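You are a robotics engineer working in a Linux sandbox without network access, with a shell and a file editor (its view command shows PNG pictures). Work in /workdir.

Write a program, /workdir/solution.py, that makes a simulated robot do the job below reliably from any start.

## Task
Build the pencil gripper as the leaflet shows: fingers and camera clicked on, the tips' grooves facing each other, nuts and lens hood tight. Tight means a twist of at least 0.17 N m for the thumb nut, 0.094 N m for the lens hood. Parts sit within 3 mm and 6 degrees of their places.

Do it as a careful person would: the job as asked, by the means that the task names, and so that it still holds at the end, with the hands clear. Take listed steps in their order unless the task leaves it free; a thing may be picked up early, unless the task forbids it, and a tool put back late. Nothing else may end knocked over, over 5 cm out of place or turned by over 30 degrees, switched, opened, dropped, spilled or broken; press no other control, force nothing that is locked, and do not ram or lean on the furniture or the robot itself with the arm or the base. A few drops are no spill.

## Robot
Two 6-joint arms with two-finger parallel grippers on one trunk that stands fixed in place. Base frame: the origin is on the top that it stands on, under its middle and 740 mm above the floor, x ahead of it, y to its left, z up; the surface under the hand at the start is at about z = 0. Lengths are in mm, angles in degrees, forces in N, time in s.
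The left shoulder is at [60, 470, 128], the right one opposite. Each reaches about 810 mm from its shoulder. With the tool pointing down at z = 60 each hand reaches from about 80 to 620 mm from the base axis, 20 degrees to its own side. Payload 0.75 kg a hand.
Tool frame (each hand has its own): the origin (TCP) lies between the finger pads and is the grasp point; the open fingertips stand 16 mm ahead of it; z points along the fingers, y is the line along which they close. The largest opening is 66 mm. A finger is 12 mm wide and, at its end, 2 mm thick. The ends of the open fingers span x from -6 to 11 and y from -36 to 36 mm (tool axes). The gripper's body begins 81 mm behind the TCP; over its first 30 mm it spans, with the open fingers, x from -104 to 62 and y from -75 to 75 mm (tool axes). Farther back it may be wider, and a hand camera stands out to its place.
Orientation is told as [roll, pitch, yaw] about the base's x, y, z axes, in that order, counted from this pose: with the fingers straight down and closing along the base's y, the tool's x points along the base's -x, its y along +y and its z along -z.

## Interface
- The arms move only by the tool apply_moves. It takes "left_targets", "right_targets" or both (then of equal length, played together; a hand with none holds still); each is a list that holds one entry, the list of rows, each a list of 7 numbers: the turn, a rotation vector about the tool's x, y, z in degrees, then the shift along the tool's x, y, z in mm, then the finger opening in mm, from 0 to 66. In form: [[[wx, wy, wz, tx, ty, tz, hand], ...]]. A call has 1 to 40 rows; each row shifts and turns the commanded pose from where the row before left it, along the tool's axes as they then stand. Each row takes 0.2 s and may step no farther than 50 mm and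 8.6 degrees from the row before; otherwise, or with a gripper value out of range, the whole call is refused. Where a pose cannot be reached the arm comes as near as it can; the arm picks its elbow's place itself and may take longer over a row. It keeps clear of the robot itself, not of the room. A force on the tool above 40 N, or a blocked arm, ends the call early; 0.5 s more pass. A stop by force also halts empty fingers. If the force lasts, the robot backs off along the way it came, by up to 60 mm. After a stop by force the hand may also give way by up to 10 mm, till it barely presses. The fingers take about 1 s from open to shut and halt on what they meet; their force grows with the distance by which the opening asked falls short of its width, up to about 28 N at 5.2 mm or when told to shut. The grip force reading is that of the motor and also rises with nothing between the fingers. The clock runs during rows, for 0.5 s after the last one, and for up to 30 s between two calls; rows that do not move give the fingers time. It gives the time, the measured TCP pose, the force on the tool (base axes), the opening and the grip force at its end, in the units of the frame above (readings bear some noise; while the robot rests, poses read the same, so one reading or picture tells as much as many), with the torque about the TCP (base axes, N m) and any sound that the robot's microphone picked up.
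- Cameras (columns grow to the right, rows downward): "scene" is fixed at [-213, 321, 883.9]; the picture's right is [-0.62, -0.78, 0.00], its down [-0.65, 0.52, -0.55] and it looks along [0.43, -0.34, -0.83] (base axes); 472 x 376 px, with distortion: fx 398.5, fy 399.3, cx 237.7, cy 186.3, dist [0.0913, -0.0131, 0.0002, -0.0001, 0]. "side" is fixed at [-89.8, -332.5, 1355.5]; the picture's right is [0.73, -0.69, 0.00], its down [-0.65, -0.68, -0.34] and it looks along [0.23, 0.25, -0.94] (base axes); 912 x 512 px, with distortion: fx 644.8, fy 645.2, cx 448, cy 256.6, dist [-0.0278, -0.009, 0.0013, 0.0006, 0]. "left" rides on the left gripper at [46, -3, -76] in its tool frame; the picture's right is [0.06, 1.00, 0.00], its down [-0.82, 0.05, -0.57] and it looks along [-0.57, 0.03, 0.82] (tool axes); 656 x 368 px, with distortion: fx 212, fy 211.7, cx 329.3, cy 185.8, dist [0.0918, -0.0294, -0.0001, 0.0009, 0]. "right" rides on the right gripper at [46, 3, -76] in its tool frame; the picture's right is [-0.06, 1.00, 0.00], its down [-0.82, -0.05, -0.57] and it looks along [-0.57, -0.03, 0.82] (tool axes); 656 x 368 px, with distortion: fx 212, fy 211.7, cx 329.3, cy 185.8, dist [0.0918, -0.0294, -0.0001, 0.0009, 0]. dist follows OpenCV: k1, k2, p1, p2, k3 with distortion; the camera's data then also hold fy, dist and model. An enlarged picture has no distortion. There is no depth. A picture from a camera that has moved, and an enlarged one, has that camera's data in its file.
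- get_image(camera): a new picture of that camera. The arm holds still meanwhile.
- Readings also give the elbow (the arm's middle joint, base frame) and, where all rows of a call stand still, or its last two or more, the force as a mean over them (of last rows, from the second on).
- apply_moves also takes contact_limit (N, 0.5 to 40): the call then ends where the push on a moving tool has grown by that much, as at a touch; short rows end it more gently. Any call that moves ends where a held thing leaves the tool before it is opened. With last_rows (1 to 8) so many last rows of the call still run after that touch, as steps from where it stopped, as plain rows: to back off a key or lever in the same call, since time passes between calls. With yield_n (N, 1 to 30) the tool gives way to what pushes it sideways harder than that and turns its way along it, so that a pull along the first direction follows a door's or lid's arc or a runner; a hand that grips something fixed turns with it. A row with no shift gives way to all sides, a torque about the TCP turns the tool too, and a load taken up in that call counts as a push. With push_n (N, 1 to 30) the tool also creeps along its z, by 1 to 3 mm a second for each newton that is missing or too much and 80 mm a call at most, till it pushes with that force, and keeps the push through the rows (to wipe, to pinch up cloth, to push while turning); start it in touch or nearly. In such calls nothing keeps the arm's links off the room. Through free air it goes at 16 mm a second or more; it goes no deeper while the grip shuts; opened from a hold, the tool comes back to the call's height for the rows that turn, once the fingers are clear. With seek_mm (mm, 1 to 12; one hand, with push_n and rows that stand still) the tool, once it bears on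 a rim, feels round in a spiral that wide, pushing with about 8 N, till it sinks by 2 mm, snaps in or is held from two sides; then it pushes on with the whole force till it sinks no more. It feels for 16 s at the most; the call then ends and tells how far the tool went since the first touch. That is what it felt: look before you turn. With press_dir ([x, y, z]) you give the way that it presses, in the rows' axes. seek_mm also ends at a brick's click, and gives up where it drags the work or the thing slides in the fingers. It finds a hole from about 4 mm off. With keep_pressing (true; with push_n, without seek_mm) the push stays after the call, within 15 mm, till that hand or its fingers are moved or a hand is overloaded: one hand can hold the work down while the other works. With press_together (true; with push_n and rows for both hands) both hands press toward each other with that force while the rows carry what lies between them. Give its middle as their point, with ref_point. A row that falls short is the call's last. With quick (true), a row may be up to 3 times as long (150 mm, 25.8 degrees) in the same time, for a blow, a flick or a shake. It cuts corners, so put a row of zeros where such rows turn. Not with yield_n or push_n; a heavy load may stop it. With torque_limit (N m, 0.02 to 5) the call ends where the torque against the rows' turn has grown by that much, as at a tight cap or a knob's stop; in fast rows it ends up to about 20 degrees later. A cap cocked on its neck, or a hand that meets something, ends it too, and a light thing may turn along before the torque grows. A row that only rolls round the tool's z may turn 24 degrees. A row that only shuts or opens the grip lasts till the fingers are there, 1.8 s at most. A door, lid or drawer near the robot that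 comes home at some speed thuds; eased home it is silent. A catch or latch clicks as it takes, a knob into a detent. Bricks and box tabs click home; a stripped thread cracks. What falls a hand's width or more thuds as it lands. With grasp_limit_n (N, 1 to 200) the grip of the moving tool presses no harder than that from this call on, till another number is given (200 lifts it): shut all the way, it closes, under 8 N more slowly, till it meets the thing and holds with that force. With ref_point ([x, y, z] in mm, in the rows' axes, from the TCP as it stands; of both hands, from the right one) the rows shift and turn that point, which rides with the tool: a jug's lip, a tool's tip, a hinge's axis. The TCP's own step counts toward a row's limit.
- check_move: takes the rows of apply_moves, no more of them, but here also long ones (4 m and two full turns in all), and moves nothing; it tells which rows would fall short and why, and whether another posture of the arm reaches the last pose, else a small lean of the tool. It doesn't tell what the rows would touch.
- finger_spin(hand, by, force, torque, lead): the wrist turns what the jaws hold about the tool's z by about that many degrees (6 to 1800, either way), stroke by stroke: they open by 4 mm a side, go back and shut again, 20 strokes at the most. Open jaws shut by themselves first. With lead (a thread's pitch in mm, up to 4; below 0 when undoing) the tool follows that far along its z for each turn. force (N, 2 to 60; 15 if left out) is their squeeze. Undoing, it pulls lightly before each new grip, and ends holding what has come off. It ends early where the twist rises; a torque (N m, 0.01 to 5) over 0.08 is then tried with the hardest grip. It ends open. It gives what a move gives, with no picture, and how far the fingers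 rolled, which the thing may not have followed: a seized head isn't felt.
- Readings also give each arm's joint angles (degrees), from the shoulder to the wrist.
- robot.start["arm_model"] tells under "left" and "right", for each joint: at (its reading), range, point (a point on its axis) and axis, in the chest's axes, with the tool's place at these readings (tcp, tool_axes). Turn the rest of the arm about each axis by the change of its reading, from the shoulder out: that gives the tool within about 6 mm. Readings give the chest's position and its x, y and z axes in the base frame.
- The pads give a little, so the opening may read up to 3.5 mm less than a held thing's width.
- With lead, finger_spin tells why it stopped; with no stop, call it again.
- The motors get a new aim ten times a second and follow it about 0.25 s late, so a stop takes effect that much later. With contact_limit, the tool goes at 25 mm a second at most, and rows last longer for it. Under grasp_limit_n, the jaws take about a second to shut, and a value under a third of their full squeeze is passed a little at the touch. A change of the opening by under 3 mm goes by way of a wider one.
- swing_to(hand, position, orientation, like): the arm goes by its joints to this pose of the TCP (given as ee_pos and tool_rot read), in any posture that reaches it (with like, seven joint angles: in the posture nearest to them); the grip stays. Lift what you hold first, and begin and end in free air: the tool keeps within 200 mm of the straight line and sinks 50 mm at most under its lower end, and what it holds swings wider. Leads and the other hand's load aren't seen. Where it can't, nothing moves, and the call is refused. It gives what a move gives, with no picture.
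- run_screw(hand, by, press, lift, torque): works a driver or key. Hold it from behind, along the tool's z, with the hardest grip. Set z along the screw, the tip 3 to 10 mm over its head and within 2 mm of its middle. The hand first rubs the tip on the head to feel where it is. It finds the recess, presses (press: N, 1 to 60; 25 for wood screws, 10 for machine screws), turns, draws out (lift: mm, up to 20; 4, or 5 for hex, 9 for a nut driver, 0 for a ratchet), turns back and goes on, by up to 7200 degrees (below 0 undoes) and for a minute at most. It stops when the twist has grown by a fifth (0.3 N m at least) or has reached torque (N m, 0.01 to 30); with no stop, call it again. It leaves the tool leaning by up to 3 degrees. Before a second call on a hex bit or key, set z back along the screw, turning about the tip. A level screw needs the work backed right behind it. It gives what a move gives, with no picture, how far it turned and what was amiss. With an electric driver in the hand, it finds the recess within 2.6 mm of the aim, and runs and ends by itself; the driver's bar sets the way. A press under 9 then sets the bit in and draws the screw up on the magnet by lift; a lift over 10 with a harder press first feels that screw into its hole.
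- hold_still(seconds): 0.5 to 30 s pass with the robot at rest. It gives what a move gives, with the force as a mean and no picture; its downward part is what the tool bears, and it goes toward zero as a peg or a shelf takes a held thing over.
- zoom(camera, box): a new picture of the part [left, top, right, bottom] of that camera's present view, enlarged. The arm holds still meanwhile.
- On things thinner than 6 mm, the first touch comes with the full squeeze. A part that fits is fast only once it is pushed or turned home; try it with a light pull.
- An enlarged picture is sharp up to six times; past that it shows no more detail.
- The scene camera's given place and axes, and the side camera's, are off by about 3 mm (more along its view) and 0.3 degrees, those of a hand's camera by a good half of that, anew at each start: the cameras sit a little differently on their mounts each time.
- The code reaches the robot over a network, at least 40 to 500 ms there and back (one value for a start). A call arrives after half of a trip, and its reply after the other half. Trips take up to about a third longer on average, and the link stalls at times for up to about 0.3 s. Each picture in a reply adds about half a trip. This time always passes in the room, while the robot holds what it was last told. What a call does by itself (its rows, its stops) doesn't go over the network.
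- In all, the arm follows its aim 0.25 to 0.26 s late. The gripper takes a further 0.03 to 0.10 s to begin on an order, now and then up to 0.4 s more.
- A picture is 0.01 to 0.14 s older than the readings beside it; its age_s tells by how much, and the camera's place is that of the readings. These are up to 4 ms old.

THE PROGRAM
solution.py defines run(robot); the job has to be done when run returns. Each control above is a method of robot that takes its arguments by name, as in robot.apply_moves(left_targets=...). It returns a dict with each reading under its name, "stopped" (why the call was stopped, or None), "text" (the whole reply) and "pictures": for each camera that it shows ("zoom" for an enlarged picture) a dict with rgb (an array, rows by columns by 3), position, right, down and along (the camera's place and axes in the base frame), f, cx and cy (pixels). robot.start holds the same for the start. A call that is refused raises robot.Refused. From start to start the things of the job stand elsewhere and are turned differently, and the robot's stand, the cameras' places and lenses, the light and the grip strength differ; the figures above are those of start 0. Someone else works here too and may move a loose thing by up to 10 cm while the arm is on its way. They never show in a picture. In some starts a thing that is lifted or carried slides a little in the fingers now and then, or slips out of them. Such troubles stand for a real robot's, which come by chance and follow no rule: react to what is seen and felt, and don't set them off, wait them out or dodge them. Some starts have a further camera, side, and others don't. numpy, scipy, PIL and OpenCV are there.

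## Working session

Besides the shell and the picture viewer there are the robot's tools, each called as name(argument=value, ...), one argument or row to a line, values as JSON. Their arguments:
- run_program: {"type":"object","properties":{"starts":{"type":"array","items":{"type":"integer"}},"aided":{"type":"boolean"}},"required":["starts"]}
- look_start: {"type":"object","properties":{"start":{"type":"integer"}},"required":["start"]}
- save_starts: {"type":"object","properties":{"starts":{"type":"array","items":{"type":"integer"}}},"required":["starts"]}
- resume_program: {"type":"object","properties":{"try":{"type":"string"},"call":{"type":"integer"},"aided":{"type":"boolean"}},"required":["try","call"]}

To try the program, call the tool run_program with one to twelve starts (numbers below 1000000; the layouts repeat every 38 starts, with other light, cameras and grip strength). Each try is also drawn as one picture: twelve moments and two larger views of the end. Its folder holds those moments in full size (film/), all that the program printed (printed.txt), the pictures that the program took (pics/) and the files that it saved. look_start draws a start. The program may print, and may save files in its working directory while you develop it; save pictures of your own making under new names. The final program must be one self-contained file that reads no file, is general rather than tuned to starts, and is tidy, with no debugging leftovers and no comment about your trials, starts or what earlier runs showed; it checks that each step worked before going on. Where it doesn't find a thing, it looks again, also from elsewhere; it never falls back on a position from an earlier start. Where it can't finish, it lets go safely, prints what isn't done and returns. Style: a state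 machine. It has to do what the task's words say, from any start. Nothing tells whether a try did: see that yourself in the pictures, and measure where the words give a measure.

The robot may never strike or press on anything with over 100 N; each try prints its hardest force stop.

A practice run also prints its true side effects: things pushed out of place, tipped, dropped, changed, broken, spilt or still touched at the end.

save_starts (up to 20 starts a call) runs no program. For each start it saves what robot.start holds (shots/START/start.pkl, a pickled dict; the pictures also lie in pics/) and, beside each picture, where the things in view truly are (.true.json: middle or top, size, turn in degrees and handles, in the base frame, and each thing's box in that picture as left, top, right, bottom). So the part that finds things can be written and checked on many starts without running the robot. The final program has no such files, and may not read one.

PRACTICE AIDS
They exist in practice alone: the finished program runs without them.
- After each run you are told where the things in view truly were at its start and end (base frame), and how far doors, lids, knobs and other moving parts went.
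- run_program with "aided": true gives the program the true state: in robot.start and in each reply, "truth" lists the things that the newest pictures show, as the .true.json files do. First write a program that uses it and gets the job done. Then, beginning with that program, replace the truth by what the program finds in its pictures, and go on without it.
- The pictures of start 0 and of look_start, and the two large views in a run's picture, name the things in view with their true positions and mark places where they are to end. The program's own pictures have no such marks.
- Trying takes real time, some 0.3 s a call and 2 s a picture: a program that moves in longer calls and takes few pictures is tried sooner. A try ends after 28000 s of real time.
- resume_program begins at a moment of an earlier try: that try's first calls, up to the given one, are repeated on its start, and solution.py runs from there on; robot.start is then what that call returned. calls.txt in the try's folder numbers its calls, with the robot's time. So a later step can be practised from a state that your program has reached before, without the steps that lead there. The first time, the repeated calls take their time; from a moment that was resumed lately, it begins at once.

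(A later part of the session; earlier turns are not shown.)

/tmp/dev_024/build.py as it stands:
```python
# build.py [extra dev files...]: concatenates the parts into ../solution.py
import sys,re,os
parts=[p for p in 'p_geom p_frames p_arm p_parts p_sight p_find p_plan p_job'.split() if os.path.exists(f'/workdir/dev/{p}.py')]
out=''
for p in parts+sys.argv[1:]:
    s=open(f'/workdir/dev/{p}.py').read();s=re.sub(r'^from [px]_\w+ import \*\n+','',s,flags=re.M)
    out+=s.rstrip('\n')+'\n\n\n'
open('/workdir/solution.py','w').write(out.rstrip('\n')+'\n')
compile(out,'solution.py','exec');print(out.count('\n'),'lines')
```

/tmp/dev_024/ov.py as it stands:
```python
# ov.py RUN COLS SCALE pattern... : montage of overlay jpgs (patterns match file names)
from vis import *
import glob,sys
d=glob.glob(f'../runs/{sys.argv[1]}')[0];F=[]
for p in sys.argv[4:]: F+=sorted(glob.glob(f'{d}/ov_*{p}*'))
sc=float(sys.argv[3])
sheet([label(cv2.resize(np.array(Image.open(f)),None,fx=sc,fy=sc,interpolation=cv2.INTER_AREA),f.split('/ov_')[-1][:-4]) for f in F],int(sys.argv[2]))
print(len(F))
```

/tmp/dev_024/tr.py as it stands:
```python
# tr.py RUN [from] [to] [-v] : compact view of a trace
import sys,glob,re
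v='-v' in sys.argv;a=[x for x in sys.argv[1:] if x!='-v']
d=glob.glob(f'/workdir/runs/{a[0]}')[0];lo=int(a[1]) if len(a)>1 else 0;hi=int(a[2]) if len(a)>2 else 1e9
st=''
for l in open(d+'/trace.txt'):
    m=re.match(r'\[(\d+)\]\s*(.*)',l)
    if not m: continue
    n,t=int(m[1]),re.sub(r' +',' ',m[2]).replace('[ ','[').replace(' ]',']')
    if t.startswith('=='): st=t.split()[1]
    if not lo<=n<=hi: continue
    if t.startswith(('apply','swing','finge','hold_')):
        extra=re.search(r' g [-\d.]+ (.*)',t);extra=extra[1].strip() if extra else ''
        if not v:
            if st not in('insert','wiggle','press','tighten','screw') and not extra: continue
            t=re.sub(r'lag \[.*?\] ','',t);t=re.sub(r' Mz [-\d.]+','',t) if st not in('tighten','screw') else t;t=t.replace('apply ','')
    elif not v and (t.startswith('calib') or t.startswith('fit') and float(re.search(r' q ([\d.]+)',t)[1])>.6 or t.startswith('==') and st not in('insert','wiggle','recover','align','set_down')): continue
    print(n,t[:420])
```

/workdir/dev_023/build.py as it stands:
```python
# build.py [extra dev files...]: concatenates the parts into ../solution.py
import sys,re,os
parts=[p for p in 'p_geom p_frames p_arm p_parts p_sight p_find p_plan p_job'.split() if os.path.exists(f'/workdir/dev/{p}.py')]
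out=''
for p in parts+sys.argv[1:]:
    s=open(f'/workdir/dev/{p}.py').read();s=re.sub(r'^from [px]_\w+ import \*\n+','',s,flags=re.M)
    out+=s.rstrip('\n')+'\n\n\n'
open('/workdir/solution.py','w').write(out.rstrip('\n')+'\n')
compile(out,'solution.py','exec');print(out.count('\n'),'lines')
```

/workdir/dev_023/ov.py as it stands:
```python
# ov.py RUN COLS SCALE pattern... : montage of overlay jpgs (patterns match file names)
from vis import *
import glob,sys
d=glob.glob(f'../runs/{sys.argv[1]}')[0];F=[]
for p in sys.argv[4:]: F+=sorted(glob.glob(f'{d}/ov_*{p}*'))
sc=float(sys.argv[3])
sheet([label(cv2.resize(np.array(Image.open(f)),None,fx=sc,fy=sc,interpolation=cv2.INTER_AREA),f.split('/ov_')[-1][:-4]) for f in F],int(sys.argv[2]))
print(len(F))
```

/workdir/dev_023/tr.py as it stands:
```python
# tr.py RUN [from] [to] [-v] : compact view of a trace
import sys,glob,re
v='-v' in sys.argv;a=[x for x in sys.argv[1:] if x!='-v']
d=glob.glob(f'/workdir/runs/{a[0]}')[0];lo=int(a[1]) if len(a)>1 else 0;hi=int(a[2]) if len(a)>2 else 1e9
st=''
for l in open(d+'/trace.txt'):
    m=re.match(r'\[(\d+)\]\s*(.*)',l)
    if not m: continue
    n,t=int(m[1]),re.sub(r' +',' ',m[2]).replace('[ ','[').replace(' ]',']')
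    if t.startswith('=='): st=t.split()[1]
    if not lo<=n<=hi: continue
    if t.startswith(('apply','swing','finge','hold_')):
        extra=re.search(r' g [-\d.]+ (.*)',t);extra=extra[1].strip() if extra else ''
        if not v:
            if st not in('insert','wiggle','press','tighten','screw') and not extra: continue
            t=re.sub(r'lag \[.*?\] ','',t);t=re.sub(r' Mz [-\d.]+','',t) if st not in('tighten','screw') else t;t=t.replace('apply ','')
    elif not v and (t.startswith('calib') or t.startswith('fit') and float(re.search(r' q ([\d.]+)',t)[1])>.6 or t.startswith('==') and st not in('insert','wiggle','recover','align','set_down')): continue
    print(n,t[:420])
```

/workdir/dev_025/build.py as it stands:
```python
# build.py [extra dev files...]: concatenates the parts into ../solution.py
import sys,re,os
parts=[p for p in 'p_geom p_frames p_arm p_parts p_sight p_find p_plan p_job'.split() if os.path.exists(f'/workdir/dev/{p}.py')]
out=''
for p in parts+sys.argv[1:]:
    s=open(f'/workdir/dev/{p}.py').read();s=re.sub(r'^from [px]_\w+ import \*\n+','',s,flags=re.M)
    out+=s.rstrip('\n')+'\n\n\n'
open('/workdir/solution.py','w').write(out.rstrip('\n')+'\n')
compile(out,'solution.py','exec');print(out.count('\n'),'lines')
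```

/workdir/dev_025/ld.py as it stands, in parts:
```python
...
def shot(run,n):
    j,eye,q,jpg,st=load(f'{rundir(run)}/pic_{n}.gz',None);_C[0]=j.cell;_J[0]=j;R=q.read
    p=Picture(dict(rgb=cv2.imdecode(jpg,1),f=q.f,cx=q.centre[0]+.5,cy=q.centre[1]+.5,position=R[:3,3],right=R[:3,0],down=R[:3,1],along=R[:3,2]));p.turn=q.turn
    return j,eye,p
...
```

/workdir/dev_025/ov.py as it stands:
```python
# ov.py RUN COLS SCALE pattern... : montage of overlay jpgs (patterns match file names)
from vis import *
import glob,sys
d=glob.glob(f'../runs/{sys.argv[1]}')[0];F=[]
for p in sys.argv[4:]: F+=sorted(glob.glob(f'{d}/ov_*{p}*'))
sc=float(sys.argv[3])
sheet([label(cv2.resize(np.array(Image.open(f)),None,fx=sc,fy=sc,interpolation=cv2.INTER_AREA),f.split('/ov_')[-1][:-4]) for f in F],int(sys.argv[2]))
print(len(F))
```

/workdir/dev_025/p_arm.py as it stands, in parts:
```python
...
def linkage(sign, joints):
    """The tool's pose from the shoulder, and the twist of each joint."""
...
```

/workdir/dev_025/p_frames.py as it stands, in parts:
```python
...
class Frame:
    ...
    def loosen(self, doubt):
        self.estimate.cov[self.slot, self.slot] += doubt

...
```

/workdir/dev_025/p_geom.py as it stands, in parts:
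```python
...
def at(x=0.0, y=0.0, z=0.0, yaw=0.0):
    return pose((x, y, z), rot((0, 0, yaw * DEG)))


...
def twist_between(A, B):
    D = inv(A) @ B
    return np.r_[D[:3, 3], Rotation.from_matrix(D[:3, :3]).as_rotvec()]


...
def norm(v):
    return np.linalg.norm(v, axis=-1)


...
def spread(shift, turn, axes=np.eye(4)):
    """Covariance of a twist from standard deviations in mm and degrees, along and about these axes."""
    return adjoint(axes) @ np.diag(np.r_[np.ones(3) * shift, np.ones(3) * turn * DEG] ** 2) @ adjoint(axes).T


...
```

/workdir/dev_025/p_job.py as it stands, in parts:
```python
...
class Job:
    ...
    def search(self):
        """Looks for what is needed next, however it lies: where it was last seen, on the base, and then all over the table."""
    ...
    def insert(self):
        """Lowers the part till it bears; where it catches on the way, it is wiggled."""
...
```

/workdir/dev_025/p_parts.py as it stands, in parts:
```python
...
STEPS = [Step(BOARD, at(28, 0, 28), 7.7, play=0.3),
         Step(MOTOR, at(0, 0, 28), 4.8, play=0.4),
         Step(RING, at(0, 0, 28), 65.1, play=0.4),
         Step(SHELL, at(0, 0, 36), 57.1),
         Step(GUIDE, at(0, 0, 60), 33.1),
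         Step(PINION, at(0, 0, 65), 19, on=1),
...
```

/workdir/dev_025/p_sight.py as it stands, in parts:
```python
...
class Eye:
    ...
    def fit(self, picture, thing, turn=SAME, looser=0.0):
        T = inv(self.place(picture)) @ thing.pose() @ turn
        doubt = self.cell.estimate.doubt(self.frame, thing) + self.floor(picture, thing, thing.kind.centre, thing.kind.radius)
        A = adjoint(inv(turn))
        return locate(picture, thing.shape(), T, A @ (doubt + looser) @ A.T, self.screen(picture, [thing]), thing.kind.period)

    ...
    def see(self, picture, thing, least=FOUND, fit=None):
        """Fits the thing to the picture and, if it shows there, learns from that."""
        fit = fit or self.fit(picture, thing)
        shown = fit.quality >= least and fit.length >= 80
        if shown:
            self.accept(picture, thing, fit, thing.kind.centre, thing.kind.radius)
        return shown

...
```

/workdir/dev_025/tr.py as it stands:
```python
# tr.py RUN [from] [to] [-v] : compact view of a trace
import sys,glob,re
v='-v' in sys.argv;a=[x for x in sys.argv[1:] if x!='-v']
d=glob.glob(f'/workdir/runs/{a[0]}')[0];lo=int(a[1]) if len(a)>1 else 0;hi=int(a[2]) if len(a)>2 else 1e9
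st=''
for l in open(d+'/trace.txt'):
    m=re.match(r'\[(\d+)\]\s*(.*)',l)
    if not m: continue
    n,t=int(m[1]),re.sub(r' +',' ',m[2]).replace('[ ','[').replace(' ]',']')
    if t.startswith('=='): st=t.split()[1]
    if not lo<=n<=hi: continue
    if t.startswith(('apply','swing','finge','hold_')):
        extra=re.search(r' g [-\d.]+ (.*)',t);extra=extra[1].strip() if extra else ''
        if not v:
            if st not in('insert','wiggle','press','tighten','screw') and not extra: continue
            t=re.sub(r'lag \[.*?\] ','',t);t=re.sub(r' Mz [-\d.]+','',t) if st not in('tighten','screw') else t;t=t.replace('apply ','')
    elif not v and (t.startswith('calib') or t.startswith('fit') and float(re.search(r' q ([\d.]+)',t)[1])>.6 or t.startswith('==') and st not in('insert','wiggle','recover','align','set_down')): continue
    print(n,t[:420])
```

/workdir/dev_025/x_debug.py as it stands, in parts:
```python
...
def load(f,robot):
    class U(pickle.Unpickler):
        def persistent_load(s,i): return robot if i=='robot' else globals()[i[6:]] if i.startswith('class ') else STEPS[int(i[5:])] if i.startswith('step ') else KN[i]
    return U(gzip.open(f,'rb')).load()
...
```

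```bash
cd /workdir/dev && head -22 ../runs/027_start0/printed.txt | cut -c1-170; grep -h "out of reach" ../runs/025_*/trace.txt | cut -c1-250 | head
```

```text
left 110 596 every row is in reach
left 110 599 every row is in reach
left 110 602 every row is in reach
left 110 604 every row is in reach
left 110 606 every row is in reach
left 110 608 every row is in reach
left 110 610 left hand would fall short: row 12 (row 12: the arm is stretched; short by 9.0 mm and 0.0 degrees; no clear posture reaches the last pose from here; i
left 110 614 left hand would fall short: row 11, 12 (row 11: the arm is stretched; short by 8.0 mm and 0.0 degrees; no clear posture reaches the last pose from her
left 110 620 left hand would fall short: row 10, 11, 12 (row 10: the arm is stretched; short by 16.0 mm and 0.0 degrees; no clear posture reaches the last pose fro
left 110 630 left hand would fall short: row 8, 9, 10, 11, 12 (row 8: the arm is stretched; short by 15.0 mm and 0.0 degrees; no clear posture reaches the last pos
left 230 596 every row is in reach
left 230 599 every row is in reach
left 230 602 every row is in reach
left 230 604 every row is in reach
left 230 606 every row is in reach
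left 230 608 every row is in reach
left 230 610 left hand would fall short: row 12 (row 12: the arm is stretched; short by 7.0 mm and 0.0 degrees; no clear posture reaches the last pose from here; i
left 230 614 left hand would fall short: row 10, 12 (row 10: the arm is stretched; short by 8.0 mm and 0.0 degrees; no clear posture reaches the last pose from her
left 230 620 left hand would fall short: row 8, 10, 12 (row 8: the arm is stretched; short by 8.0 mm and 0.0 degrees; no clear posture reaches the last pose from h
left 230 630 left hand would fall short: row 6, 7, 8, 9, 10, 11, 12 (row 6: joint 5 at its end (1 is at the shoulder); short by 7.0 mm and 0.0 degrees; no clear po
right 110 596 right hand would fall short: row 12 (row 12: the arm would meet the other arm; short by 12.0 mm and 0.0 degrees; no clear posture reaches the last pos
right 110 599 right hand would fall short: row 12 (row 12: the arm would meet the other arm; short by 15.0 mm and 0.0 degrees; no clear posture reaches the last pos
[137] == recover 1 cpu 82 a pose is out of reach
[158] == recover 1 cpu 89 a pose is out of reach
[160] == recover 1 cpu 89 a pose is out of reach
[162] == recover 1 cpu 89 a pose is out of reach
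[164] == recover 1 cpu 89 a pose is out of reach
[170] == recover 1 cpu 90 a pose is out of reach
[172] == recover 1 cpu 90 a pose is out of reach
[174] == recover 1 cpu 90 a pose is out of reach
[176] == recover 1 cpu 90 a pose is out of reach
[178] == recover 1 cpu 90 a pose is out of reach
```

```bash
cd /workdir/dev; export OMP_NUM_THREADS=1 OPENBLAS_NUM_THREADS=1; python build.py x_debug; cat ld.py; cat > /tmp/a.py <<'EOF'
exec(open('/workdir/dev/ld.py').read())
import glob,re
for d in sorted(glob.glob('/workdir/runs/02[45]_*')):
    m=re.findall(r'\[(\d+)\]\s+MOUNTED lens hood',open(d+'/trace.txt').read())
    if not m: continue
    try: j,eye,p=shot(d.split('/')[-1],int(m[0]))
    except Exception as e: print(d,e);continue
    eye.see(p,j.base,.5);out=[]
    for s in STEPS[16:18]:
        part=j.mounted[s];before=tw(twist_between(s.seat,part.local));part.loosen(spread(1,[1,1,5]));f=eye.fit(p,part);eye.see(p,part,.3,f)
        out+=[s.kind.name,before[5],'q%.2f'%f.quality,tw(twist_between(s.seat,part.local))]
    print(d[-11:],*out)
EOF
python /tmp/a.py
```

```text
2536 lines
# exec(open('ld.py').read()) with a dev build; j=state(run,call); j,eye,p=shot(run,call)
import os,sys,glob
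os.environ['OMP_NUM_THREADS']=os.environ['OPENBLAS_NUM_THREADS']='1'
os.makedirs('/tmp/ld',exist_ok=True);os.chdir('/tmp/ld')
exec(compile(open('/workdir/solution.py').read(),'/workdir/solution.py','exec'))
def rundir(run): return glob.glob(f'/workdir/runs/{run}')[0]
def state(run,n):
    j=_J[0]=load(f'{rundir(run)}/state_{n}.gz',None);_C[0]=j.cell;return j
def shot(run,n):
    j,eye,q,jpg,st=load(f'{rundir(run)}/pic_{n}.gz',None);_C[0]=j.cell;_J[0]=j;R=q.read
    p=Picture(dict(rgb=cv2.imdecode(jpg,1),f=q.f,cx=q.centre[0]+.5,cy=q.centre[1]+.5,position=R[:3,3],right=R[:3,0],down=R[:3,1],along=R[:3,2]));p.turn=q.turn
    return j,eye,p
def show(*ims,cols=2):
    h=max(i.shape[0] for i in ims);w=max(i.shape[1] for i in ims);ims=[np.pad(i,((0,h-i.shape[0]),(0,w-i.shape[1]),(0,0))) for i in ims];cols=min(cols,len(ims))
    while len(ims)%cols: ims.append(ims[0]*0)
    cv2.imwrite('/tmp/v.png',np.vstack([np.hstack(ims[i:i+cols]) for i in range(0,len(ims),cols)])[...,::-1])
025_start19 camera post -0.14 q0.95 [-0.05  0.05  0.16 -0.03  0.29 -0.68] camera 0.01 q0.65 [ 0.23  1.41  0.84  3.08  0.44 -3.7 ]
025_start20 camera post 0.02 q0.29 [-0.19  0.18  0.99  0.14 -0.24  0.02] camera 0.08 q0.71 [-0.17 -0.11  0.68  0.75  0.06 -1.36]
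025_start21 camera post 0.13 q0.00 [ 0.14 -0.04  0.4  -0.09  0.04  0.13] camera 0.19 q0.68 [ 0.43  0.22  0.82  0.49 -0.32  5.93]
025_start22 camera post 0.04 q0.90 [ 0.23  0.02 -0.11  0.19  0.05 -3.53] camera 0.05 q0.69 [ 0.15 -0.    0.03  0.35  0.19 -3.41]
025_start23 camera post 0.11 q0.00 [-0.02  0.16  0.78  0.01  0.01  0.11] camera 0.06 q0.68 [ 0.13 -0.21  0.57  0.71  0.1  -1.67]
025_start27 camera post -0.01 q0.91 [ 0.21  0.03 -0.3   0.48  0.34 -2.41] camera 0.22 q0.74 [ 0.02  0.04 -0.06  0.36  0.25 -2.56]
025_start28 camera post -0.32 q0.85 [ 0.46 -0.14 -0.05  0.43  0.33 -0.98] camera -0.19 q0.72 [ 0.19  0.82  0.04  2.44  0.16 -0.74]
```

```bash
cd /workdir/dev && grep -n "grooved tip\|recover" ../runs/025_start28/trace.txt | grep -v "apply\|plan" | cut -c1-190 | sed -n 1,200p | tail -42; grep -h -A1 "== release" ../runs/02[45]_*/trace.txt | grep -v "^--" | awk '/== release/{s=$4} /part vs seat/{gsub(/[\[\]]/," "); print s,$7}' | sort -n -k1,1 -k2,2 | awk '{a[$1]=a[$1]" "$2} END{for(k=0;k<19;k++) print k, a[k]}'
```

```text
1200:[784]   LOOSE fit grooved tip [-5.89 -6.67 -8.53  0.16 -0.11  3.3 ]
1202:[784]   fit left grooved tip q 0.72 n 710 f 802 moved [-5.89 -6.67 -8.53  0.16 -0.11  3.3 ] 
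1205:[786]   LOOSE fit grooved tip [ -2.3   -5.47   3.01   4.44 -16.6    3.27]
1207:[786]   fit left grooved tip q 0.73 n 486 f 791 moved [ -2.3   -5.47   3.01   4.44 -16.6    3.27] 
1208:[786] == recover 14 cpu 195 the grooved tip is not fast in its seat
1223:[792]   fit left grooved tip q 0.62 n 947 f 643 moved [-0.38  0.13  0.56  8.34  3.2  -0.79] 
1224:[792]   fit left grooved tip q 0.65 n 468 f 643 moved [-0.95  1.   -4.24 -0.78  2.79  0.76] score 0.25
1238:[804] == recover 14 cpu 217 the way up was stopped
1253:[814]   fit left grooved tip q 0.53 n 811 f 783 moved [ 5.45 -2.11 -3.27 -0.46  2.91  0.23] 
1256:[816]   LOOSE fit grooved tip [ -3.78  -2.4  -11.08   9.36 -12.78  -0.76]
1258:[816] == recover 14 cpu 223 the grooved tip is not fast in its seat
1265:[818] == recover 14 cpu 224 the grooved tip is not where it was
1275:[827]   SIGHTED grooved tip lay None [346. 252.  23.] up [1.   0.01 0.01] score 0.79 q 0.87
1281:[829]   fit left grooved tip q 0.83 n 878 f 596 moved [-1.23 -0.18  0.37  0.06  0.06  0.28] 
1291:[837]   fit left grooved tip q 0.79 n 1101 f 503 moved [-0.22 -0.09 -0.13  0.21 -0.51 -0.1 ] 
1294:[839]   fit left grooved tip q 0.72 n 1099 f 504 moved [-0.51 -0.03 -0.32  0.14 -0.53 -0.47] 
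1306:[847]   fit left grooved tip q 0.87 n 728 f 626 moved [-0.95  0.27  1.62 -0.11  0.15  0.09] 
1316:[855]   fit left grooved tip q 0.78 n 895 f 530 moved [-0.29  0.13  0.97  0.45  0.39  0.32] 
1319:[857]   fit left grooved tip q 0.73 n 357 f 212 moved [-0.34 -0.19  0.39 -0.17  0.01 -0.08] 
1329:[862]   fit left grooved tip q 0.68 n 999 f 591 moved [-0.48 -0.    0.61  0.2   0.35 -0.05] 
1336:[866]   fit left grooved tip q 0.70 n 998 f 590 moved [-0.36 -0.08  0.68  0.13  0.15  0.03] 
1343:[870]   fit left grooved tip q 0.68 n 997 f 589 moved [-0.3   0.06  0.65  0.16  0.07 -0.07] 
1371:[884]   fit left grooved tip q 0.80 n 751 f 674 moved [ 1.7   0.87  1.54  0.07 -0.   -1.28] 
1372:[884]    MOUNTED grooved tip [ 2.4   0.36  0.87 -0.11  0.07  0.14] base [316.38  50.96   0.01] -89.83
1375:[884] == recover 15 cpu 250 no way was found to take the grooved tip to its seat
1383:[894]   SIGHTED grooved tip lay None [314.  77. 101.] up [-0.14 -0.02  0.99] score 0.66 q 0.75
1386:[894] == recover 15 cpu 278 no way was found to take the grooved tip to its seat
1392:[900]   SIGHTED grooved tip lay None [314.  79. 109.] up [-0.07  0.01  1.  ] score 0.55 q 0.75
1398:[902]   LOOSE fit grooved tip [-3.71  0.8   2.64  2.05 16.84 -1.38]
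1399:[902]   fit left grooved tip q 0.69 n 612 f 620 moved [-3.71  0.8   2.64  2.05 16.84 -1.38] 
1410:[911]   LOOSE fit grooved tip [  15.99    1.67   22.22    0.71 -114.72    2.96]
1411:[911]   fit left grooved tip q 0.55 n 819 f 558 moved [ 14.68   1.67   4.78   1.83 -54.73   1.93] 
1416:[913]   LOOSE fit grooved tip [  2.03  -0.45   0.33   1.69 -27.32   2.47]
1417:[913]   fit left grooved tip q 0.49 n 794 f 483 moved [  2.03  -0.45   0.33   1.69 -27.32   2.47] 
1422:[915]   fit left grooved tip q 0.52 n 819 f 540 moved [-2.09 -0.47  9.54 -3.89 -0.68 -0.67] 
1435:[924]   SIGHTED grooved tip lay 0 [139. -33.  15.] up [-0.  0.  1.] score 0.82 q 0.82
1439:[928]   fit left grooved tip q 0.88 n 727 f 615 moved [-0.33  0.11  1.7  -0.05  0.07 -0.21] 
1450:[937]   fit left grooved tip q 0.69 n 895 f 530 moved [-0.36  0.12  1.13  0.33  0.58 -0.32] 
1454:[940]   fit left grooved tip q 0.71 n 367 f 212 moved [-0.72 -0.09  1.75 -0.33 -0.56 -0.34] 
1464:[945]   fit left grooved tip q 0.78 n 1008 f 589 moved [-0.78  0.04  1.47 -0.04  0.08 -0.41] 
1488:[955]   fit left grooved tip q 0.69 n 771 f 672 moved [-4.45  0.36  1.79  0.55 -0.4  -0.85] 
1489:[955]    MOUNTED grooved tip [-1.8   0.61 -0.02  0.29 -0.38 -0.43] base [316.37  50.95   0.  ] -89.83
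0  -1.3 -0.79 -0.79 -0.64 -0.58 -0.31 -0.23 0. 0.05 0.08 0.1 0.11 0.15 0.38 0.43
1  -2.95 -0.92 -0.6 -0.52 -0.48 -0.43 -0.14 -0.13 -0.06 0.12 0.27 0.47 1.95
2  -0.47 -0.43 -0.39 -0.32 -0.26 -0.25 -0.19 -0.17 -0.15 -0.08 0.06 0.08 0.54
3  -0.49 -0.34 -0.15 -0.12 -0.11 -0.1 -0.08 -0.07 -0.02 0.03 0.05 0.28
4  -0.58 -0.37 -0.32 -0.3 -0.24 -0.09 -0.07 -0.02 0.61 2.37
5  -1.04 -0.77 -0.53 -0.42 -0.25 -0.21 -0.12 -0.11 0.03 0.18
6  -0.46 -0.27 -0.15 -0.09 0. 0.04 0.18 0.26 0.37 0.61
7  -0.43 -0.18 -0.07 0.2 0.25 0.34 0.58 1.03 1.68
8  1.13 1.33 1.43 1.5 1.56 1.9 1.95 2.23 2.62
9  1.07 1.18 1.86 2.44 2.92 3.24 3.65 4.08
10 
11 
12  -0.24 -0.08 0.09 0.2 0.23 0.29 0.56 1.51
13  -0.15 0.02 0.07 0.31 0.37 0.43 0.61 1.21
14  -5.35 -4.09 -0.44 -0.34 -0.31 -0.21 -0.13 0.53 1.07 1.46
15  -1.01 -0.9 -0.68 -0.53 -0.4 -0.05 -0.01 0.15
16  0.13 0.21 0.21 0.25 0.43 0.45 1.17 1.42
17  -1.01 -0.67 -0.64 -0.57 -0.02 0.23 0.85 1.9
18 
```

```bash
cd /workdir/dev && python tr.py 025_start28 857 885 -v | cut -c1-170 | grep -v calib; python ov.py 025_start28 3 0.7 'ov_0857*' 'ov_0870*' 'ov_0884*' 'ov_0955*'
```

```text
857 fit left grooved tip q 0.73 n 357 f 212 moved [-0.34 -0.19 0.39 -0.17 0.01 -0.08] 
857 fit left base q 0.74 n 593 f 212 moved [0.14 -0.21 0.01 -0.01 0.03 -0.13] 
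857 fit left slotted cover q 0.87 n 308 f 212 moved [0.08 0.05 0.24 -0.02 -0.01 -0.11] 
857 LOOSE fit gripper finger [8.19 0.15 -0.83 1.18 0.31 1.33]
857 fit left gripper finger q 0.90 n 132 f 212 moved [8.19 0.15 -0.83 1.18 0.31 1.33] 
857 == align 14 cpu 247
858 apply l 5 [316.4 58.4 169.] lag [0.07 -0.48 -0.56 0.05 -0.36 0.36] F [-6.2 11.5 -3.4] h 143.7 Mz 0.01 w 18.0 g 33.2 
859 apply l 3 [317. 56.3 168.9] lag [-0.06 -1.48 -0.3 0.36 0.24 0.18] F [3.2 -5.3 2.5] h 143.6 Mz 0.01 w 18.0 g 32.8 
860 apply l 3 [316.6 57.2 167.7] lag [0.02 -1.46 -0.55 0.26 0.52 0.21] F [5.4 -7.9 2.9] h 142.4 Mz -0.03 w 18.0 g 33.1 
861 apply l 3 [316. 57.3 169.2] lag [-0.08 -2.61 -0.29 0.36 0.3 0.21] F [6. -9.3 0.6] h 143.9 Mz -0.05 w 18.0 g 32.8 
862 fit left grooved tip q 0.68 n 999 f 591 moved [-0.48 -0. 0.61 0.2 0.35 -0.05] 
862 fit left base q 0.81 n 786 f 591 moved [-0.21 0.05 0.1 -0.09 0.04 -0.] 
862 fit left slotted cover q 0.71 n 384 f 591 moved [0.19 -0. -0.69 0.24 -0.05 0.09] 
862 fit left gripper finger q 0.82 n 677 f 591 moved [-0.47 -0.72 2.32 -0.9 -0.66 -0.44] 
863 apply l 3 [314.7 58.7 169.6] lag [-0.23 -1.38 -0.39 0.19 0.03 -0.3] F [-2.4 3.1 -3.] h 144.3 Mz 0.02 w 18.0 g 32.9 
864 apply l 3 [315.6 58.7 170.] lag [-0.25 -1.5 -0.18 0.05 -0.39 0.06] F [1.1 -2.7 0.8] h 144.7 Mz 0.02 w 18.0 g 33.3 
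865 apply l 3 [315.9 58.6 170.2] lag [-0.03 -1.45 -0.3 -0.04 -0.31 0.15] F [-2.3 3.4 -2.6] h 144.9 Mz 0.0 w 18.0 g 32.9 
866 fit left grooved tip q 0.70 n 998 f 590 moved [-0.36 -0.08 0.68 0.13 0.15 0.03] 
866 fit left base q 0.79 n 816 f 590 moved [-0.07 -0.15 -0.06 -0.13 0.04 -0.] 
866 fit left slotted cover q 0.72 n 408 f 590 moved [0.28 -0.11 -0.96 0.26 -0.09 0.22] 
866 fit left gripper finger q 0.80 n 660 f 590 moved [-0.29 -0.24 0.72 -0.12 0.11 -0.01] 
867 apply l 3 [317.5 57.9 170.5] lag [-0.03 -1.47 -0.27 0.16 0.06 0.28] F [3.2 -4.8 1.8] h 145.2 Mz 0.01 w 18.0 g 33.4 
868 apply l 3 [315.6 57.8 170.3] lag [-0.08 -1.49 -0.32 0.14 0.24 0.15] F [0.1 -0.7 -1.2] h 145.0 Mz -0.02 w 18.0 g 33.3 
869 apply l 3 [316. 58.2 170.5] lag [-0.23 -1.47 -0.26 -0.08 -0.03 0.14] F [-1.8 2.5 -2.2] h 145.2 Mz -0.01 w 18.0 g 33.2 
870 fit left grooved tip q 0.68 n 997 f 589 moved [-0.3 0.06 0.65 0.16 0.07 -0.07] 
870 fit left base q 0.78 n 792 f 589 moved [0.08 -0.1 -0.11 -0.1 0.03 -0.01] 
870 fit left slotted cover q 0.70 n 378 f 589 moved [0.24 -0.06 -0.86 0.23 -0.07 0.07] 
870 fit left gripper finger q 0.80 n 672 f 589 moved [-0.14 -0.17 0.63 -0.13 -0.12 -0.06] 
871 apply l 3 [316.7 57.9 162.7] lag [-0.04 -0.17 -0.29 0.01 0.06 0.16] F [-1. 0.7 1.9] h 137.6 Mz 0.0 w 18.0 g 32.7 
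871 == insert 14 cpu 249
871 part vs seat [-0.06 0.25 14.56 -0.56 0.96 0.23] in hand [0.31 -0.02 0.82 0.15 0.25 0.03]
872 apply l 6 [316.5 59. 155.2] lag [-0.02 -2.71 0.26 0.04 -0.52 -0.07] F [7.9 -12.3 2.4] h 130.0 Mz 0.04 w 18.0 g 33.1 
873 apply l 6 [315.9 58.2 148.5] lag [-0.01 -1.26 -0.09 0.04 0. 0.21] F [5.6 -8.8 8.2] h 123.3 Mz 0.0 w 18.0 g 32.9 
873 == press 14 cpu 249
873 part vs seat [0.21 -0.32 0.29 -0.03 -0.29 -0.01] in hand [0.31 -0.02 0.82 0.15 0.25 0.03]
874 apply l 5 [316.1 57.9 148.3] lag [-0.17 -0.05 0.46 -0.12 -0.5 0.41] F [1.6 -3.8 15.3] h 123.1 Mz -0.04 w 18.0 g 33.4 
874 == centre 14 cpu 249
874 part vs seat [0.45 0.1 0.09 0.38 -0.18 -0.2] in hand [0.31 -0.02 0.82 0.15 0.25 0.03]
875 apply l 3 [315.5 62.7 148.4] lag [-0.43 -1.42 -0.37 0.04 0.53 -0.28] F [0.8 -4.6 0.9] h 123.2 Mz 0.01 w 18.0 g 32.7 
876 apply l 3 [315.6 62.8 148.5] lag [-0.37 -1.47 -0.29 -0.08 0.42 -0.19] F [1.6 -5.2 0.1] h 123.3 Mz 0.02 w 18.0 g 33.1 
877 apply l 3 [315.6 62.9 148.5] lag [-0.35 -1.48 -0.3 -0.09 0.41 0.16] F [1.4 -5.8 -0.4] h 123.3 Mz -0.01 w 18.0 g 33.2 
878 apply l 3 [315.6 62.9 148.6] lag [-0.36 -1.47 -0.28 -0.07 0.39 0.15] F [-1.2 -1. -2.8] h 123.5 Mz 0.01 w 18.0 g 33.0 
879 apply l 3 [315.8 63. 149.2] lag [-0.34 -1.45 -0.23 -0.08 0.35 0.16] F [-0.9 -0.8 -3.1] h 124.1 Mz -0.03 w 18.0 g 32.8 
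879 == release 14 cpu 249
879 part vs seat [0.44 -0.38 1.07 -0.15 0.84 -0.17] in hand [0.31 -0.02 0.82 0.15 0.25 0.03]
880 apply l 1 [315.8 62.9 149.4] lag [-0.05 -1.49 -0.23 -0.07 0.01 0.15] F [-0.9 0.6 -3.3] h 124.3 Mz -0.02 w 18.0 g 32.6 
881 apply l 3 [315.7 63.1 149.7] lag [-0.06 -1.48 -0.2 -0.06 -0.09 0.15] F [-1.6 2. -2.4] h 124.6 Mz 0.01 w 25.9 g 0.0 
882 apply l 9 [315. 64.3 193.9] lag [-0.05 0.17 -1.58 -0.03 0.86 0.17] F [-7.5 11.5 -5.2] Mz 0.02 w 25.9 g 0.0 
882 == verify 14 cpu 249
883 apply l 3 [315.5 64.2 193.8] lag [-0.04 -0.28 -0.89 0.04 0.18 0.17] F [-7.1 11. -5.1] Mz 0.01 w 66.1 g 0.1 
884 fit left base q 0.81 n 1314 f 674 moved [0. -0.11 -0.05 -0.11 -0. 0.05] 
884 proof 0.66
884 fit left grooved tip q 0.80 n 751 f 674 moved [1.7 0.87 1.54 0.07 -0. -1.28] 
884 MOUNTED grooved tip [2.4 0.36 0.87 -0.11 0.07 0.14] base [316.38 50.96 0.01] -89.83
884 == choose 15 cpu 250
884 == recover 15 cpu 250 no way was found to take the grooved tip to its seat
884 == choose 15 cpu 250
884 == search 15 cpu 250
885 apply l 29 [300.6 109.6 300.5] lag [-0.2 -2.31 0.07 0.05 -0.13 0.31] F [6.4 -9. 5.5] Mz -0.01 w 66.1 g 0.1 Traceback (most recent call last):
  File "/workdir/dev/ov.py", line 7, in <module>
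    sheet([label(cv2.resize(np.array(Image.open(f)),None,fx=sc,fy=sc,interpolation=cv2.INTER_AREA),f.split('/ov_')[-1][:-4]) for f in F],int(sys.argv[2]))
    ~~~~~^^^^^^^^^^^^^^^^^^^^^^^^^^^^^^^^^^^^^^^^^^^^^^^^^^^^^^^^^^^^^^^^^^^^^^^^^^^^^^^^^^^^^^^^^^^^^^^^^^^^^^^^^^^^^^^^^^^^^^^^^^^^^^^^^^^^^^^^^^^^^^^^^
  File "/workdir/dev/vis.py", line 15, in sheet
    h=max(i.shape[0] for i in ims);w=max(i.shape[1] for i in ims)
ValueError: max() iterable argument is empty
```

View /tmp/v.png

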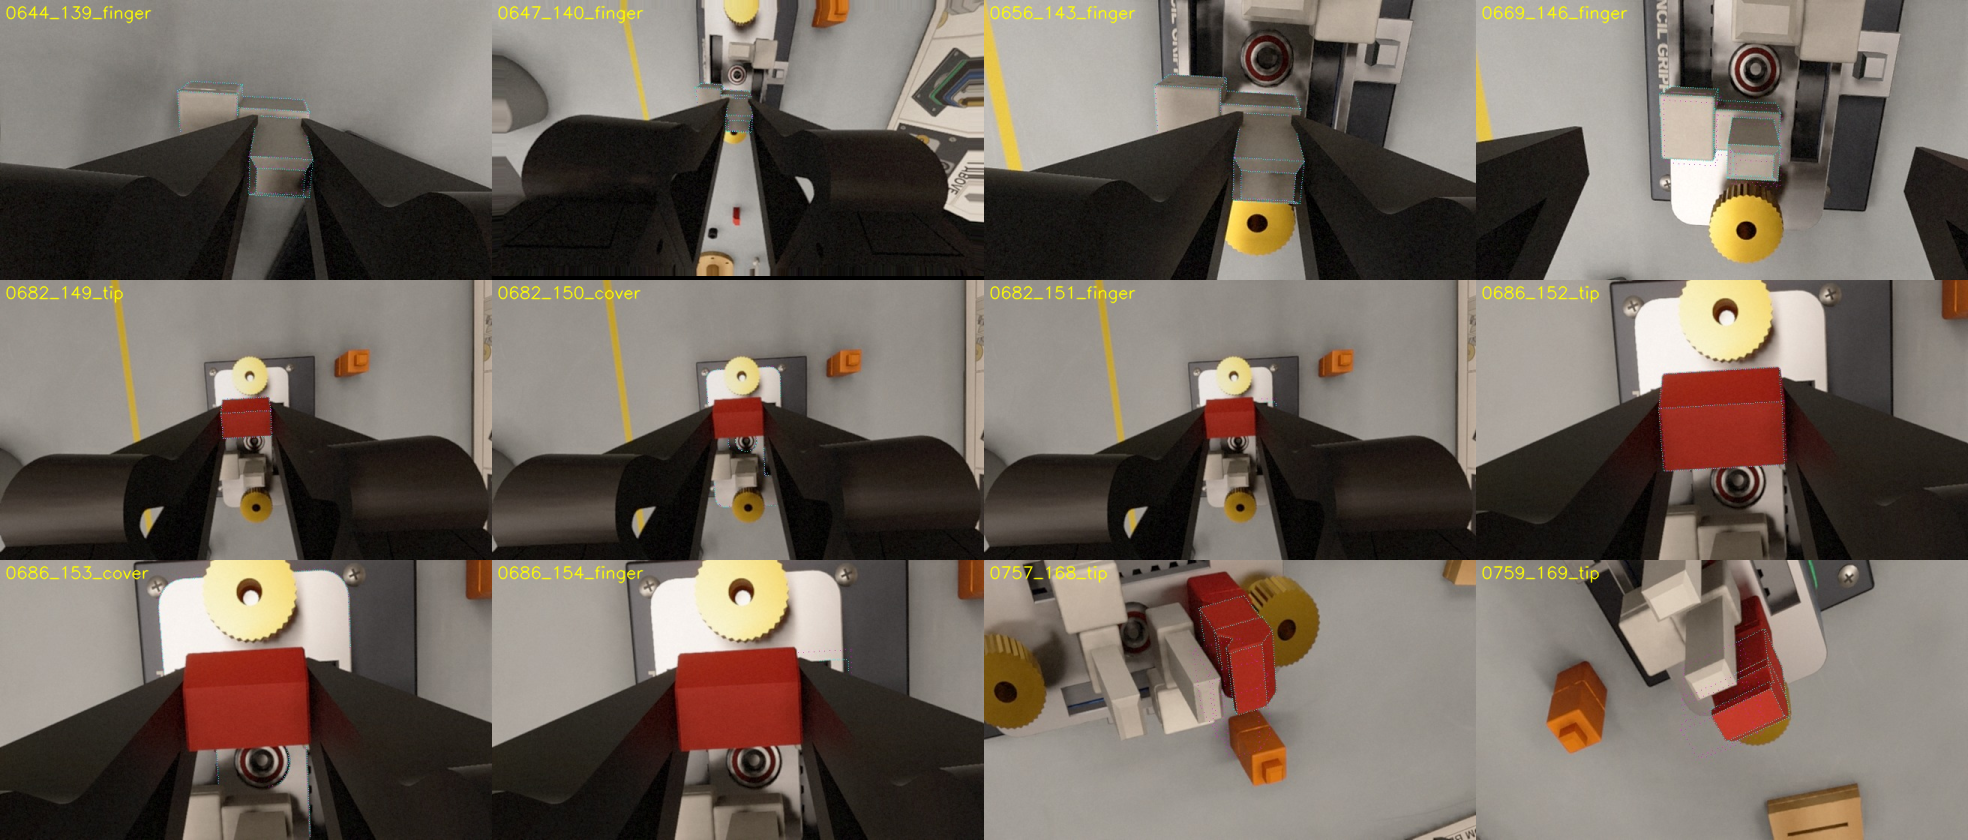

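```bash
cd /workdir/dev && python tr.py 025_start28 938 957 -v | cut -c1-150 | grep -v calib; python ov.py 025_start28 3 0.8 '0884*' '0945*' '0955*'
```

```text
938 apply l 40 [314.2 34.8 178.8] lag [-0.63 -2.89 0.44 -0.1 -0.23 4.19] F [6. -11.5 1.3] h 153.3 Mz -0.01 w 18.2 g 33.2 
939 apply l 5 [317.1 36.5 179.2] lag [-0.22 -2.8 0.35 -0.17 -0.13 0.42] F [7.3 -13.2 4.2] h 153.7 Mz -0.02 w 18.2 g 33.4 
940 fit left grooved tip q 0.71 n 367 f 212 moved [-0.72 -0.09 1.75 -0.33 -0.56 -0.34] 
940 fit left base q 0.70 n 625 f 212 moved [-0.27 -0.05 0.28 0.02 -0.01 0.17] 
940 fit left slotted cover q 0.86 n 376 f 212 moved [0.14 -0.21 0.48 -0.01 -0.01 -0.07] 
940 LOOSE fit gripper finger [3.25 0.23 1.04 0.06 -0.38 -0.11]
940 fit left gripper finger q 0.84 n 240 f 212 moved [3.25 0.23 1.04 0.06 -0.38 -0.11] 
940 == align 15 cpu 333
941 apply l 4 [315.4 40.1 167.1] lag [-0.28 -2.71 -0.17 0.06 0.1 0.01] F [9.1 -13.3 2.9] h 141.7 Mz -0.04 w 18.2 g 33.0 
942 apply l 3 [316.9 39.4 168.1] lag [-0.05 -2.73 -0.43 -0.12 0.27 0.02] F [7.3 -10.8 2.] h 142.8 Mz -0.03 w 18.2 g 32.4 
943 apply l 3 [315.5 39.7 166.1] lag [-0.1 -1.44 -0.79 0.05 0.64 0.01] F [3.7 -5.9 1.3] h 140.8 Mz -0.04 w 18.2 g 33.0 
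944 apply l 3 [315.7 40. 168.] lag [-0.08 -2.77 -0.45 -0.22 0.26 0.01] F [5.5 -9.1 0.5] h 142.7 Mz -0.02 w 18.2 g 33.0 
945 fit left grooved tip q 0.78 n 1008 f 589 moved [-0.78 0.04 1.47 -0.04 0.08 -0.41] 
945 fit left base q 0.82 n 774 f 589 moved [-0.48 0.15 -0.27 0. 0.08 0.04] 
945 fit left slotted cover q 0.83 n 546 f 589 moved [0.26 0.02 0.94 0.04 0.05 -0.16] 
945 fit left gripper finger q 0.80 n 729 f 589 moved [0.31 0.1 -0.15 -0.04 -0.34 -0.01] 
946 apply l 3 [315.9 39.6 162.] lag [-0.06 0.2 -0.97 -0.02 0.83 0.02] F [0.5 -0.7 3.3] h 136.8 Mz 0.01 w 18.2 g 32.7 
946 == insert 15 cpu 333
946 part vs seat [-0.39 0.22 13.81 0.02 0.1 -0.08] in hand [-0.21 0.06 0.79 -0.05 0.18 -0.19]
947 apply l 6 [316.9 40.8 154.6] lag [0.04 -1.16 -0.34 -0.14 0.34 0.33] F [4.6 -8.4 5.1] h 129.4 Mz 0.0 w 18.2 g 32.6 
948 apply l 6 [314.9 37.6 149.4] lag [-0.12 0.11 0.01 -0.07 0.46 0.32] F [2.1 -5. 8.6] h 124.2 Mz -0.05 w 18.2 g 33.3 
948 == press 15 cpu 333
948 part vs seat [-2.57 1.12 1.18 -0.35 0.72 -0.26] in hand [-0.21 0.06 0.79 -0.05 0.18 -0.19]
949 apply l 5 [315.1 37.4 148.] lag [-0.51 0.13 0.13 -0.15 0.86 0.04] F [4.2 -10.6 11.5] h 122.8 Mz -0.02 w 18.2 g 33.8 
949 == centre 15 cpu 333
949 part vs seat [-2.87 0.88 -0.2 -0.46 0.77 -0.28] in hand [-0.21 0.06 0.79 -0.05 0.18 -0.19]
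950 apply l 3 [315.1 37.4 148.2] lag [-0.22 -1.46 -0.36 0.09 0.61 0.02] F [4.8 -9.4 5.] h 123.0 Mz -0.02 w 18.2 g 33.3 
950 == release 15 cpu 333
950 part vs seat [-2.87 0.74 -0.01 -0.81 0.59 -0.46] in hand [-0.21 0.06 0.79 -0.05 0.18 -0.19]
951 apply l 1 [315.1 37.5 148.2] lag [-0.07 -1.45 -0.4 -0.01 0.19 0.02] F [-0.1 -1.1 0.2] h 123.1 Mz -0.03 w 18.2 g 33.0 
952 apply l 3 [314.9 37.5 148.5] lag [-0.08 -1.46 -0.34 -0.01 0.09 0.01] F [0.3 -1. -1.2] h 123.3 Mz 0.05 w 26.1 g 0.1 
953 apply l 9 [315.1 37. 193.4] lag [-0.1 -0.56 -0.34 0.04 0.04 -0.09] F [-7.4 13. -4.8] Mz 0.01 w 26.1 g 0.0 
953 == verify 15 cpu 333
954 apply l 3 [315.3 36.8 193.4] lag [-0.09 -0.6 -0.29 0.03 0.07 -0.09] F [-2.7 4.6 -0.6] Mz -0.01 w 66.1 g 0.0 
955 fit left base q 0.80 n 1314 f 672 moved [-0.1 -0.18 -0.53 -0.08 -0.02 -0.03] 
955 proof 0.58
955 fit left grooved tip q 0.69 n 771 f 672 moved [-4.45 0.36 1.79 0.55 -0.4 -0.85] 
955 MOUNTED grooved tip [-1.8 0.61 -0.02 0.29 -0.38 -0.43] base [316.37 50.95 0.] -89.83
955 == choose 16 cpu 334
955 == approach 16 cpu 334
955 plan left camera post [413. 114. 0.] tilt 0 cost 1.5 lean 8 w 18.8 open 32.75 26.75 yaw -89 
956 apply l 40 [410. 110.5 172.4] lag [-0.37 2.34 12.11 0.89 -14.81 -7.67] F [10.6 -10.8 3.] Mz 0.01 w 66.1 g 0.1 
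957 apply l 9 [412.1 111.5 87.4] lag [0.02 -0.35 -0.01 -0.07 0.04 0.12] F [1.3 -1. 3.6] Mz -0.01 w 66.1 g 0.0 
5
```

View /tmp/v.png

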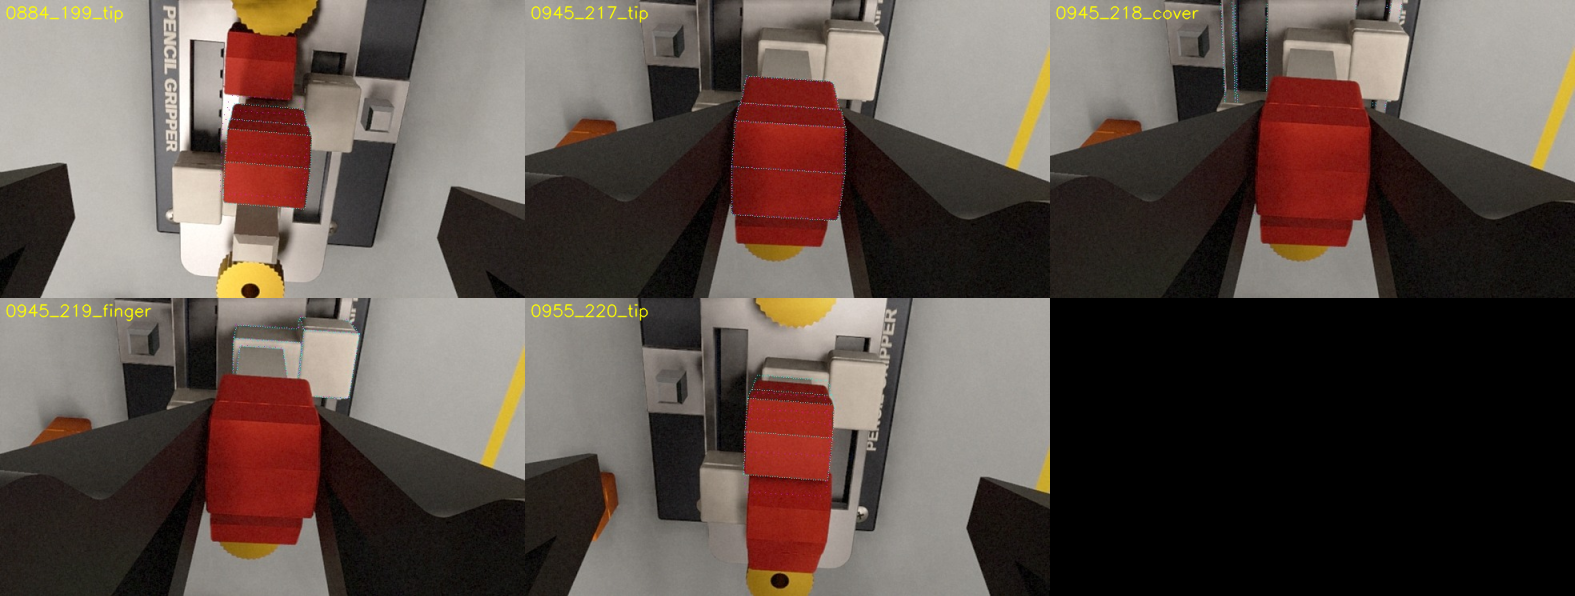

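```bash
cd /workdir/dev && export OMP_NUM_THREADS=1 OPENBLAS_NUM_THREADS=1 && cat > /tmp/a.py <<'EOF'
import sys;sys.path.insert(0,'/workdir/dev')
from p_plan import *
import pickle,glob,re
ok,bad=[],[]
for f in glob.glob('/workdir/runs/026_*/reach.pkl'):
    for side,path,text in pickle.load(open(f,'rb')):
        sign=1 if side=='right' else -1
        m=re.search(r'\(row (\d+): ([^;]*)',text)
        first=int(m[1])-1 if m else len(path)
        if first<8 or m and 'body' not in m[2]: continue
        Ts=[at(0,0,128.2)@linkage(sign,q)[0] for q in path]
        ok+=Ts[8:first]
        if m: bad.append(Ts[first])
ok,bad=np.array(ok),np.array(bad);print(len(ok),len(bad))
def least(T,P,top,slope):
    X=np.einsum('nij,pj->npi',T[:,:3,:3],P)+T[:,None,:3,3]
    return (norm(X[...,:2])+slope*np.maximum(0,X[...,2]-top)).min(1)
sets={'a':[(x,y,z) for y in(-1,1) for x,y,z in ((3,y*35,16),(-26,y*67,-52),(31,y*67,-52),(-25,y*77,-72),(25,y*77,-72),(62,y*22,-72))],
'b':[(x,y,z) for y in(-1,1) for x,y,z in ((3,y*35,16),(-25,y*77,-72),(25,y*77,-72),(62,y*22,-72))],
'c':[(x,y,z) for y in(-1,1) for x,y,z in ((3,y*35,16),(0,y*77,-72),(55,0,-80))],
'd':[(x,y,z) for y in(-1,1) for x,y,z in ((3,y*35,16),(-25,y*77,-72),(25,y*77,-72),(62,y*22,-72),(-60,y*22,-94))]}
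for n,P in sets.items():
  for top,slope in((120,.5),(140,.5),(140,1),(160,1),(200,1),(100,.3),(60,.2)):
    a,b=least(ok,np.array(P,float),top,slope),least(bad,np.array(P,float),top,slope)
    r=np.percentile(b,98);print(n,top,slope,'bad pct',np.percentile(b,[2,50,90,98,100]).round(),'ok rows lost at 98%%: %d'%(a<r).sum())
EOF
python /tmp/a.py
```

```text
16334 339
a 120 0.5 bad pct [ 90. 103. 112. 118. 131.] ok rows lost at 98%: 568
a 140 0.5 bad pct [ 90. 103. 112. 118. 131.] ok rows lost at 98%: 570
a 140 1 bad pct [ 90. 103. 112. 118. 131.] ok rows lost at 98%: 570
a 160 1 bad pct [ 90. 103. 112. 118. 131.] ok rows lost at 98%: 570
a 200 1 bad pct [ 90. 103. 112. 118. 131.] ok rows lost at 98%: 570
a 100 0.3 bad pct [ 92. 104. 112. 118. 131.] ok rows lost at 98%: 531
a 60 0.2 bad pct [ 96. 107. 114. 119. 133.] ok rows lost at 98%: 415
b 120 0.5 bad pct [ 90. 104. 114. 119. 131.] ok rows lost at 98%: 577
b 140 0.5 bad pct [ 90. 104. 114. 119. 131.] ok rows lost at 98%: 578
b 140 1 bad pct [ 90. 104. 114. 119. 131.] ok rows lost at 98%: 578
b 160 1 bad pct [ 90. 104. 114. 119. 131.] ok rows lost at 98%: 578
b 200 1 bad pct [ 90. 104. 114. 119. 131.] ok rows lost at 98%: 578
b 100 0.3 bad pct [ 92. 105. 114. 120. 131.] ok rows lost at 98%: 589
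b 60 0.2 bad pct [ 97. 108. 117. 121. 133.] ok rows lost at 98%: 440
c 120 0.5 bad pct [ 97. 110. 121. 132. 146.] ok rows lost at 98%: 930
c 140 0.5 bad pct [ 97. 110. 121. 132. 146.] ok rows lost at 98%: 932
c 140 1 bad pct [ 97. 110. 121. 132. 146.] ok rows lost at 98%: 932
c 160 1 bad pct [ 97. 110. 121. 132. 146.] ok rows lost at 98%: 932
c 200 1 bad pct [ 97. 110. 121. 132. 146.] ok rows lost at 98%: 932
c 100 0.3 bad pct [ 97. 110. 121. 132. 146.] ok rows lost at 98%: 920
c 60 0.2 bad pct [100. 112. 123. 134. 150.] ok rows lost at 98%: 882
d 120 0.5 bad pct [ 90. 104. 114. 119. 131.] ok rows lost at 98%: 584
d 140 0.5 bad pct [ 90. 104. 113. 119. 131.] ok rows lost at 98%: 587
d 140 1 bad pct [ 90. 104. 113. 119. 131.] ok rows lost at 98%: 587
d 160 1 bad pct [ 90. 104. 113. 119. 131.] ok rows lost at 98%: 587
d 200 1 bad pct [ 90. 104. 113. 119. 131.] ok rows lost at 98%: 587
d 100 0.3 bad pct [ 92. 105. 114. 120. 131.] ok rows lost at 98%: 592
d 60 0.2 bad pct [ 97. 108. 116. 121. 133.] ok rows lost at 98%: 442
```

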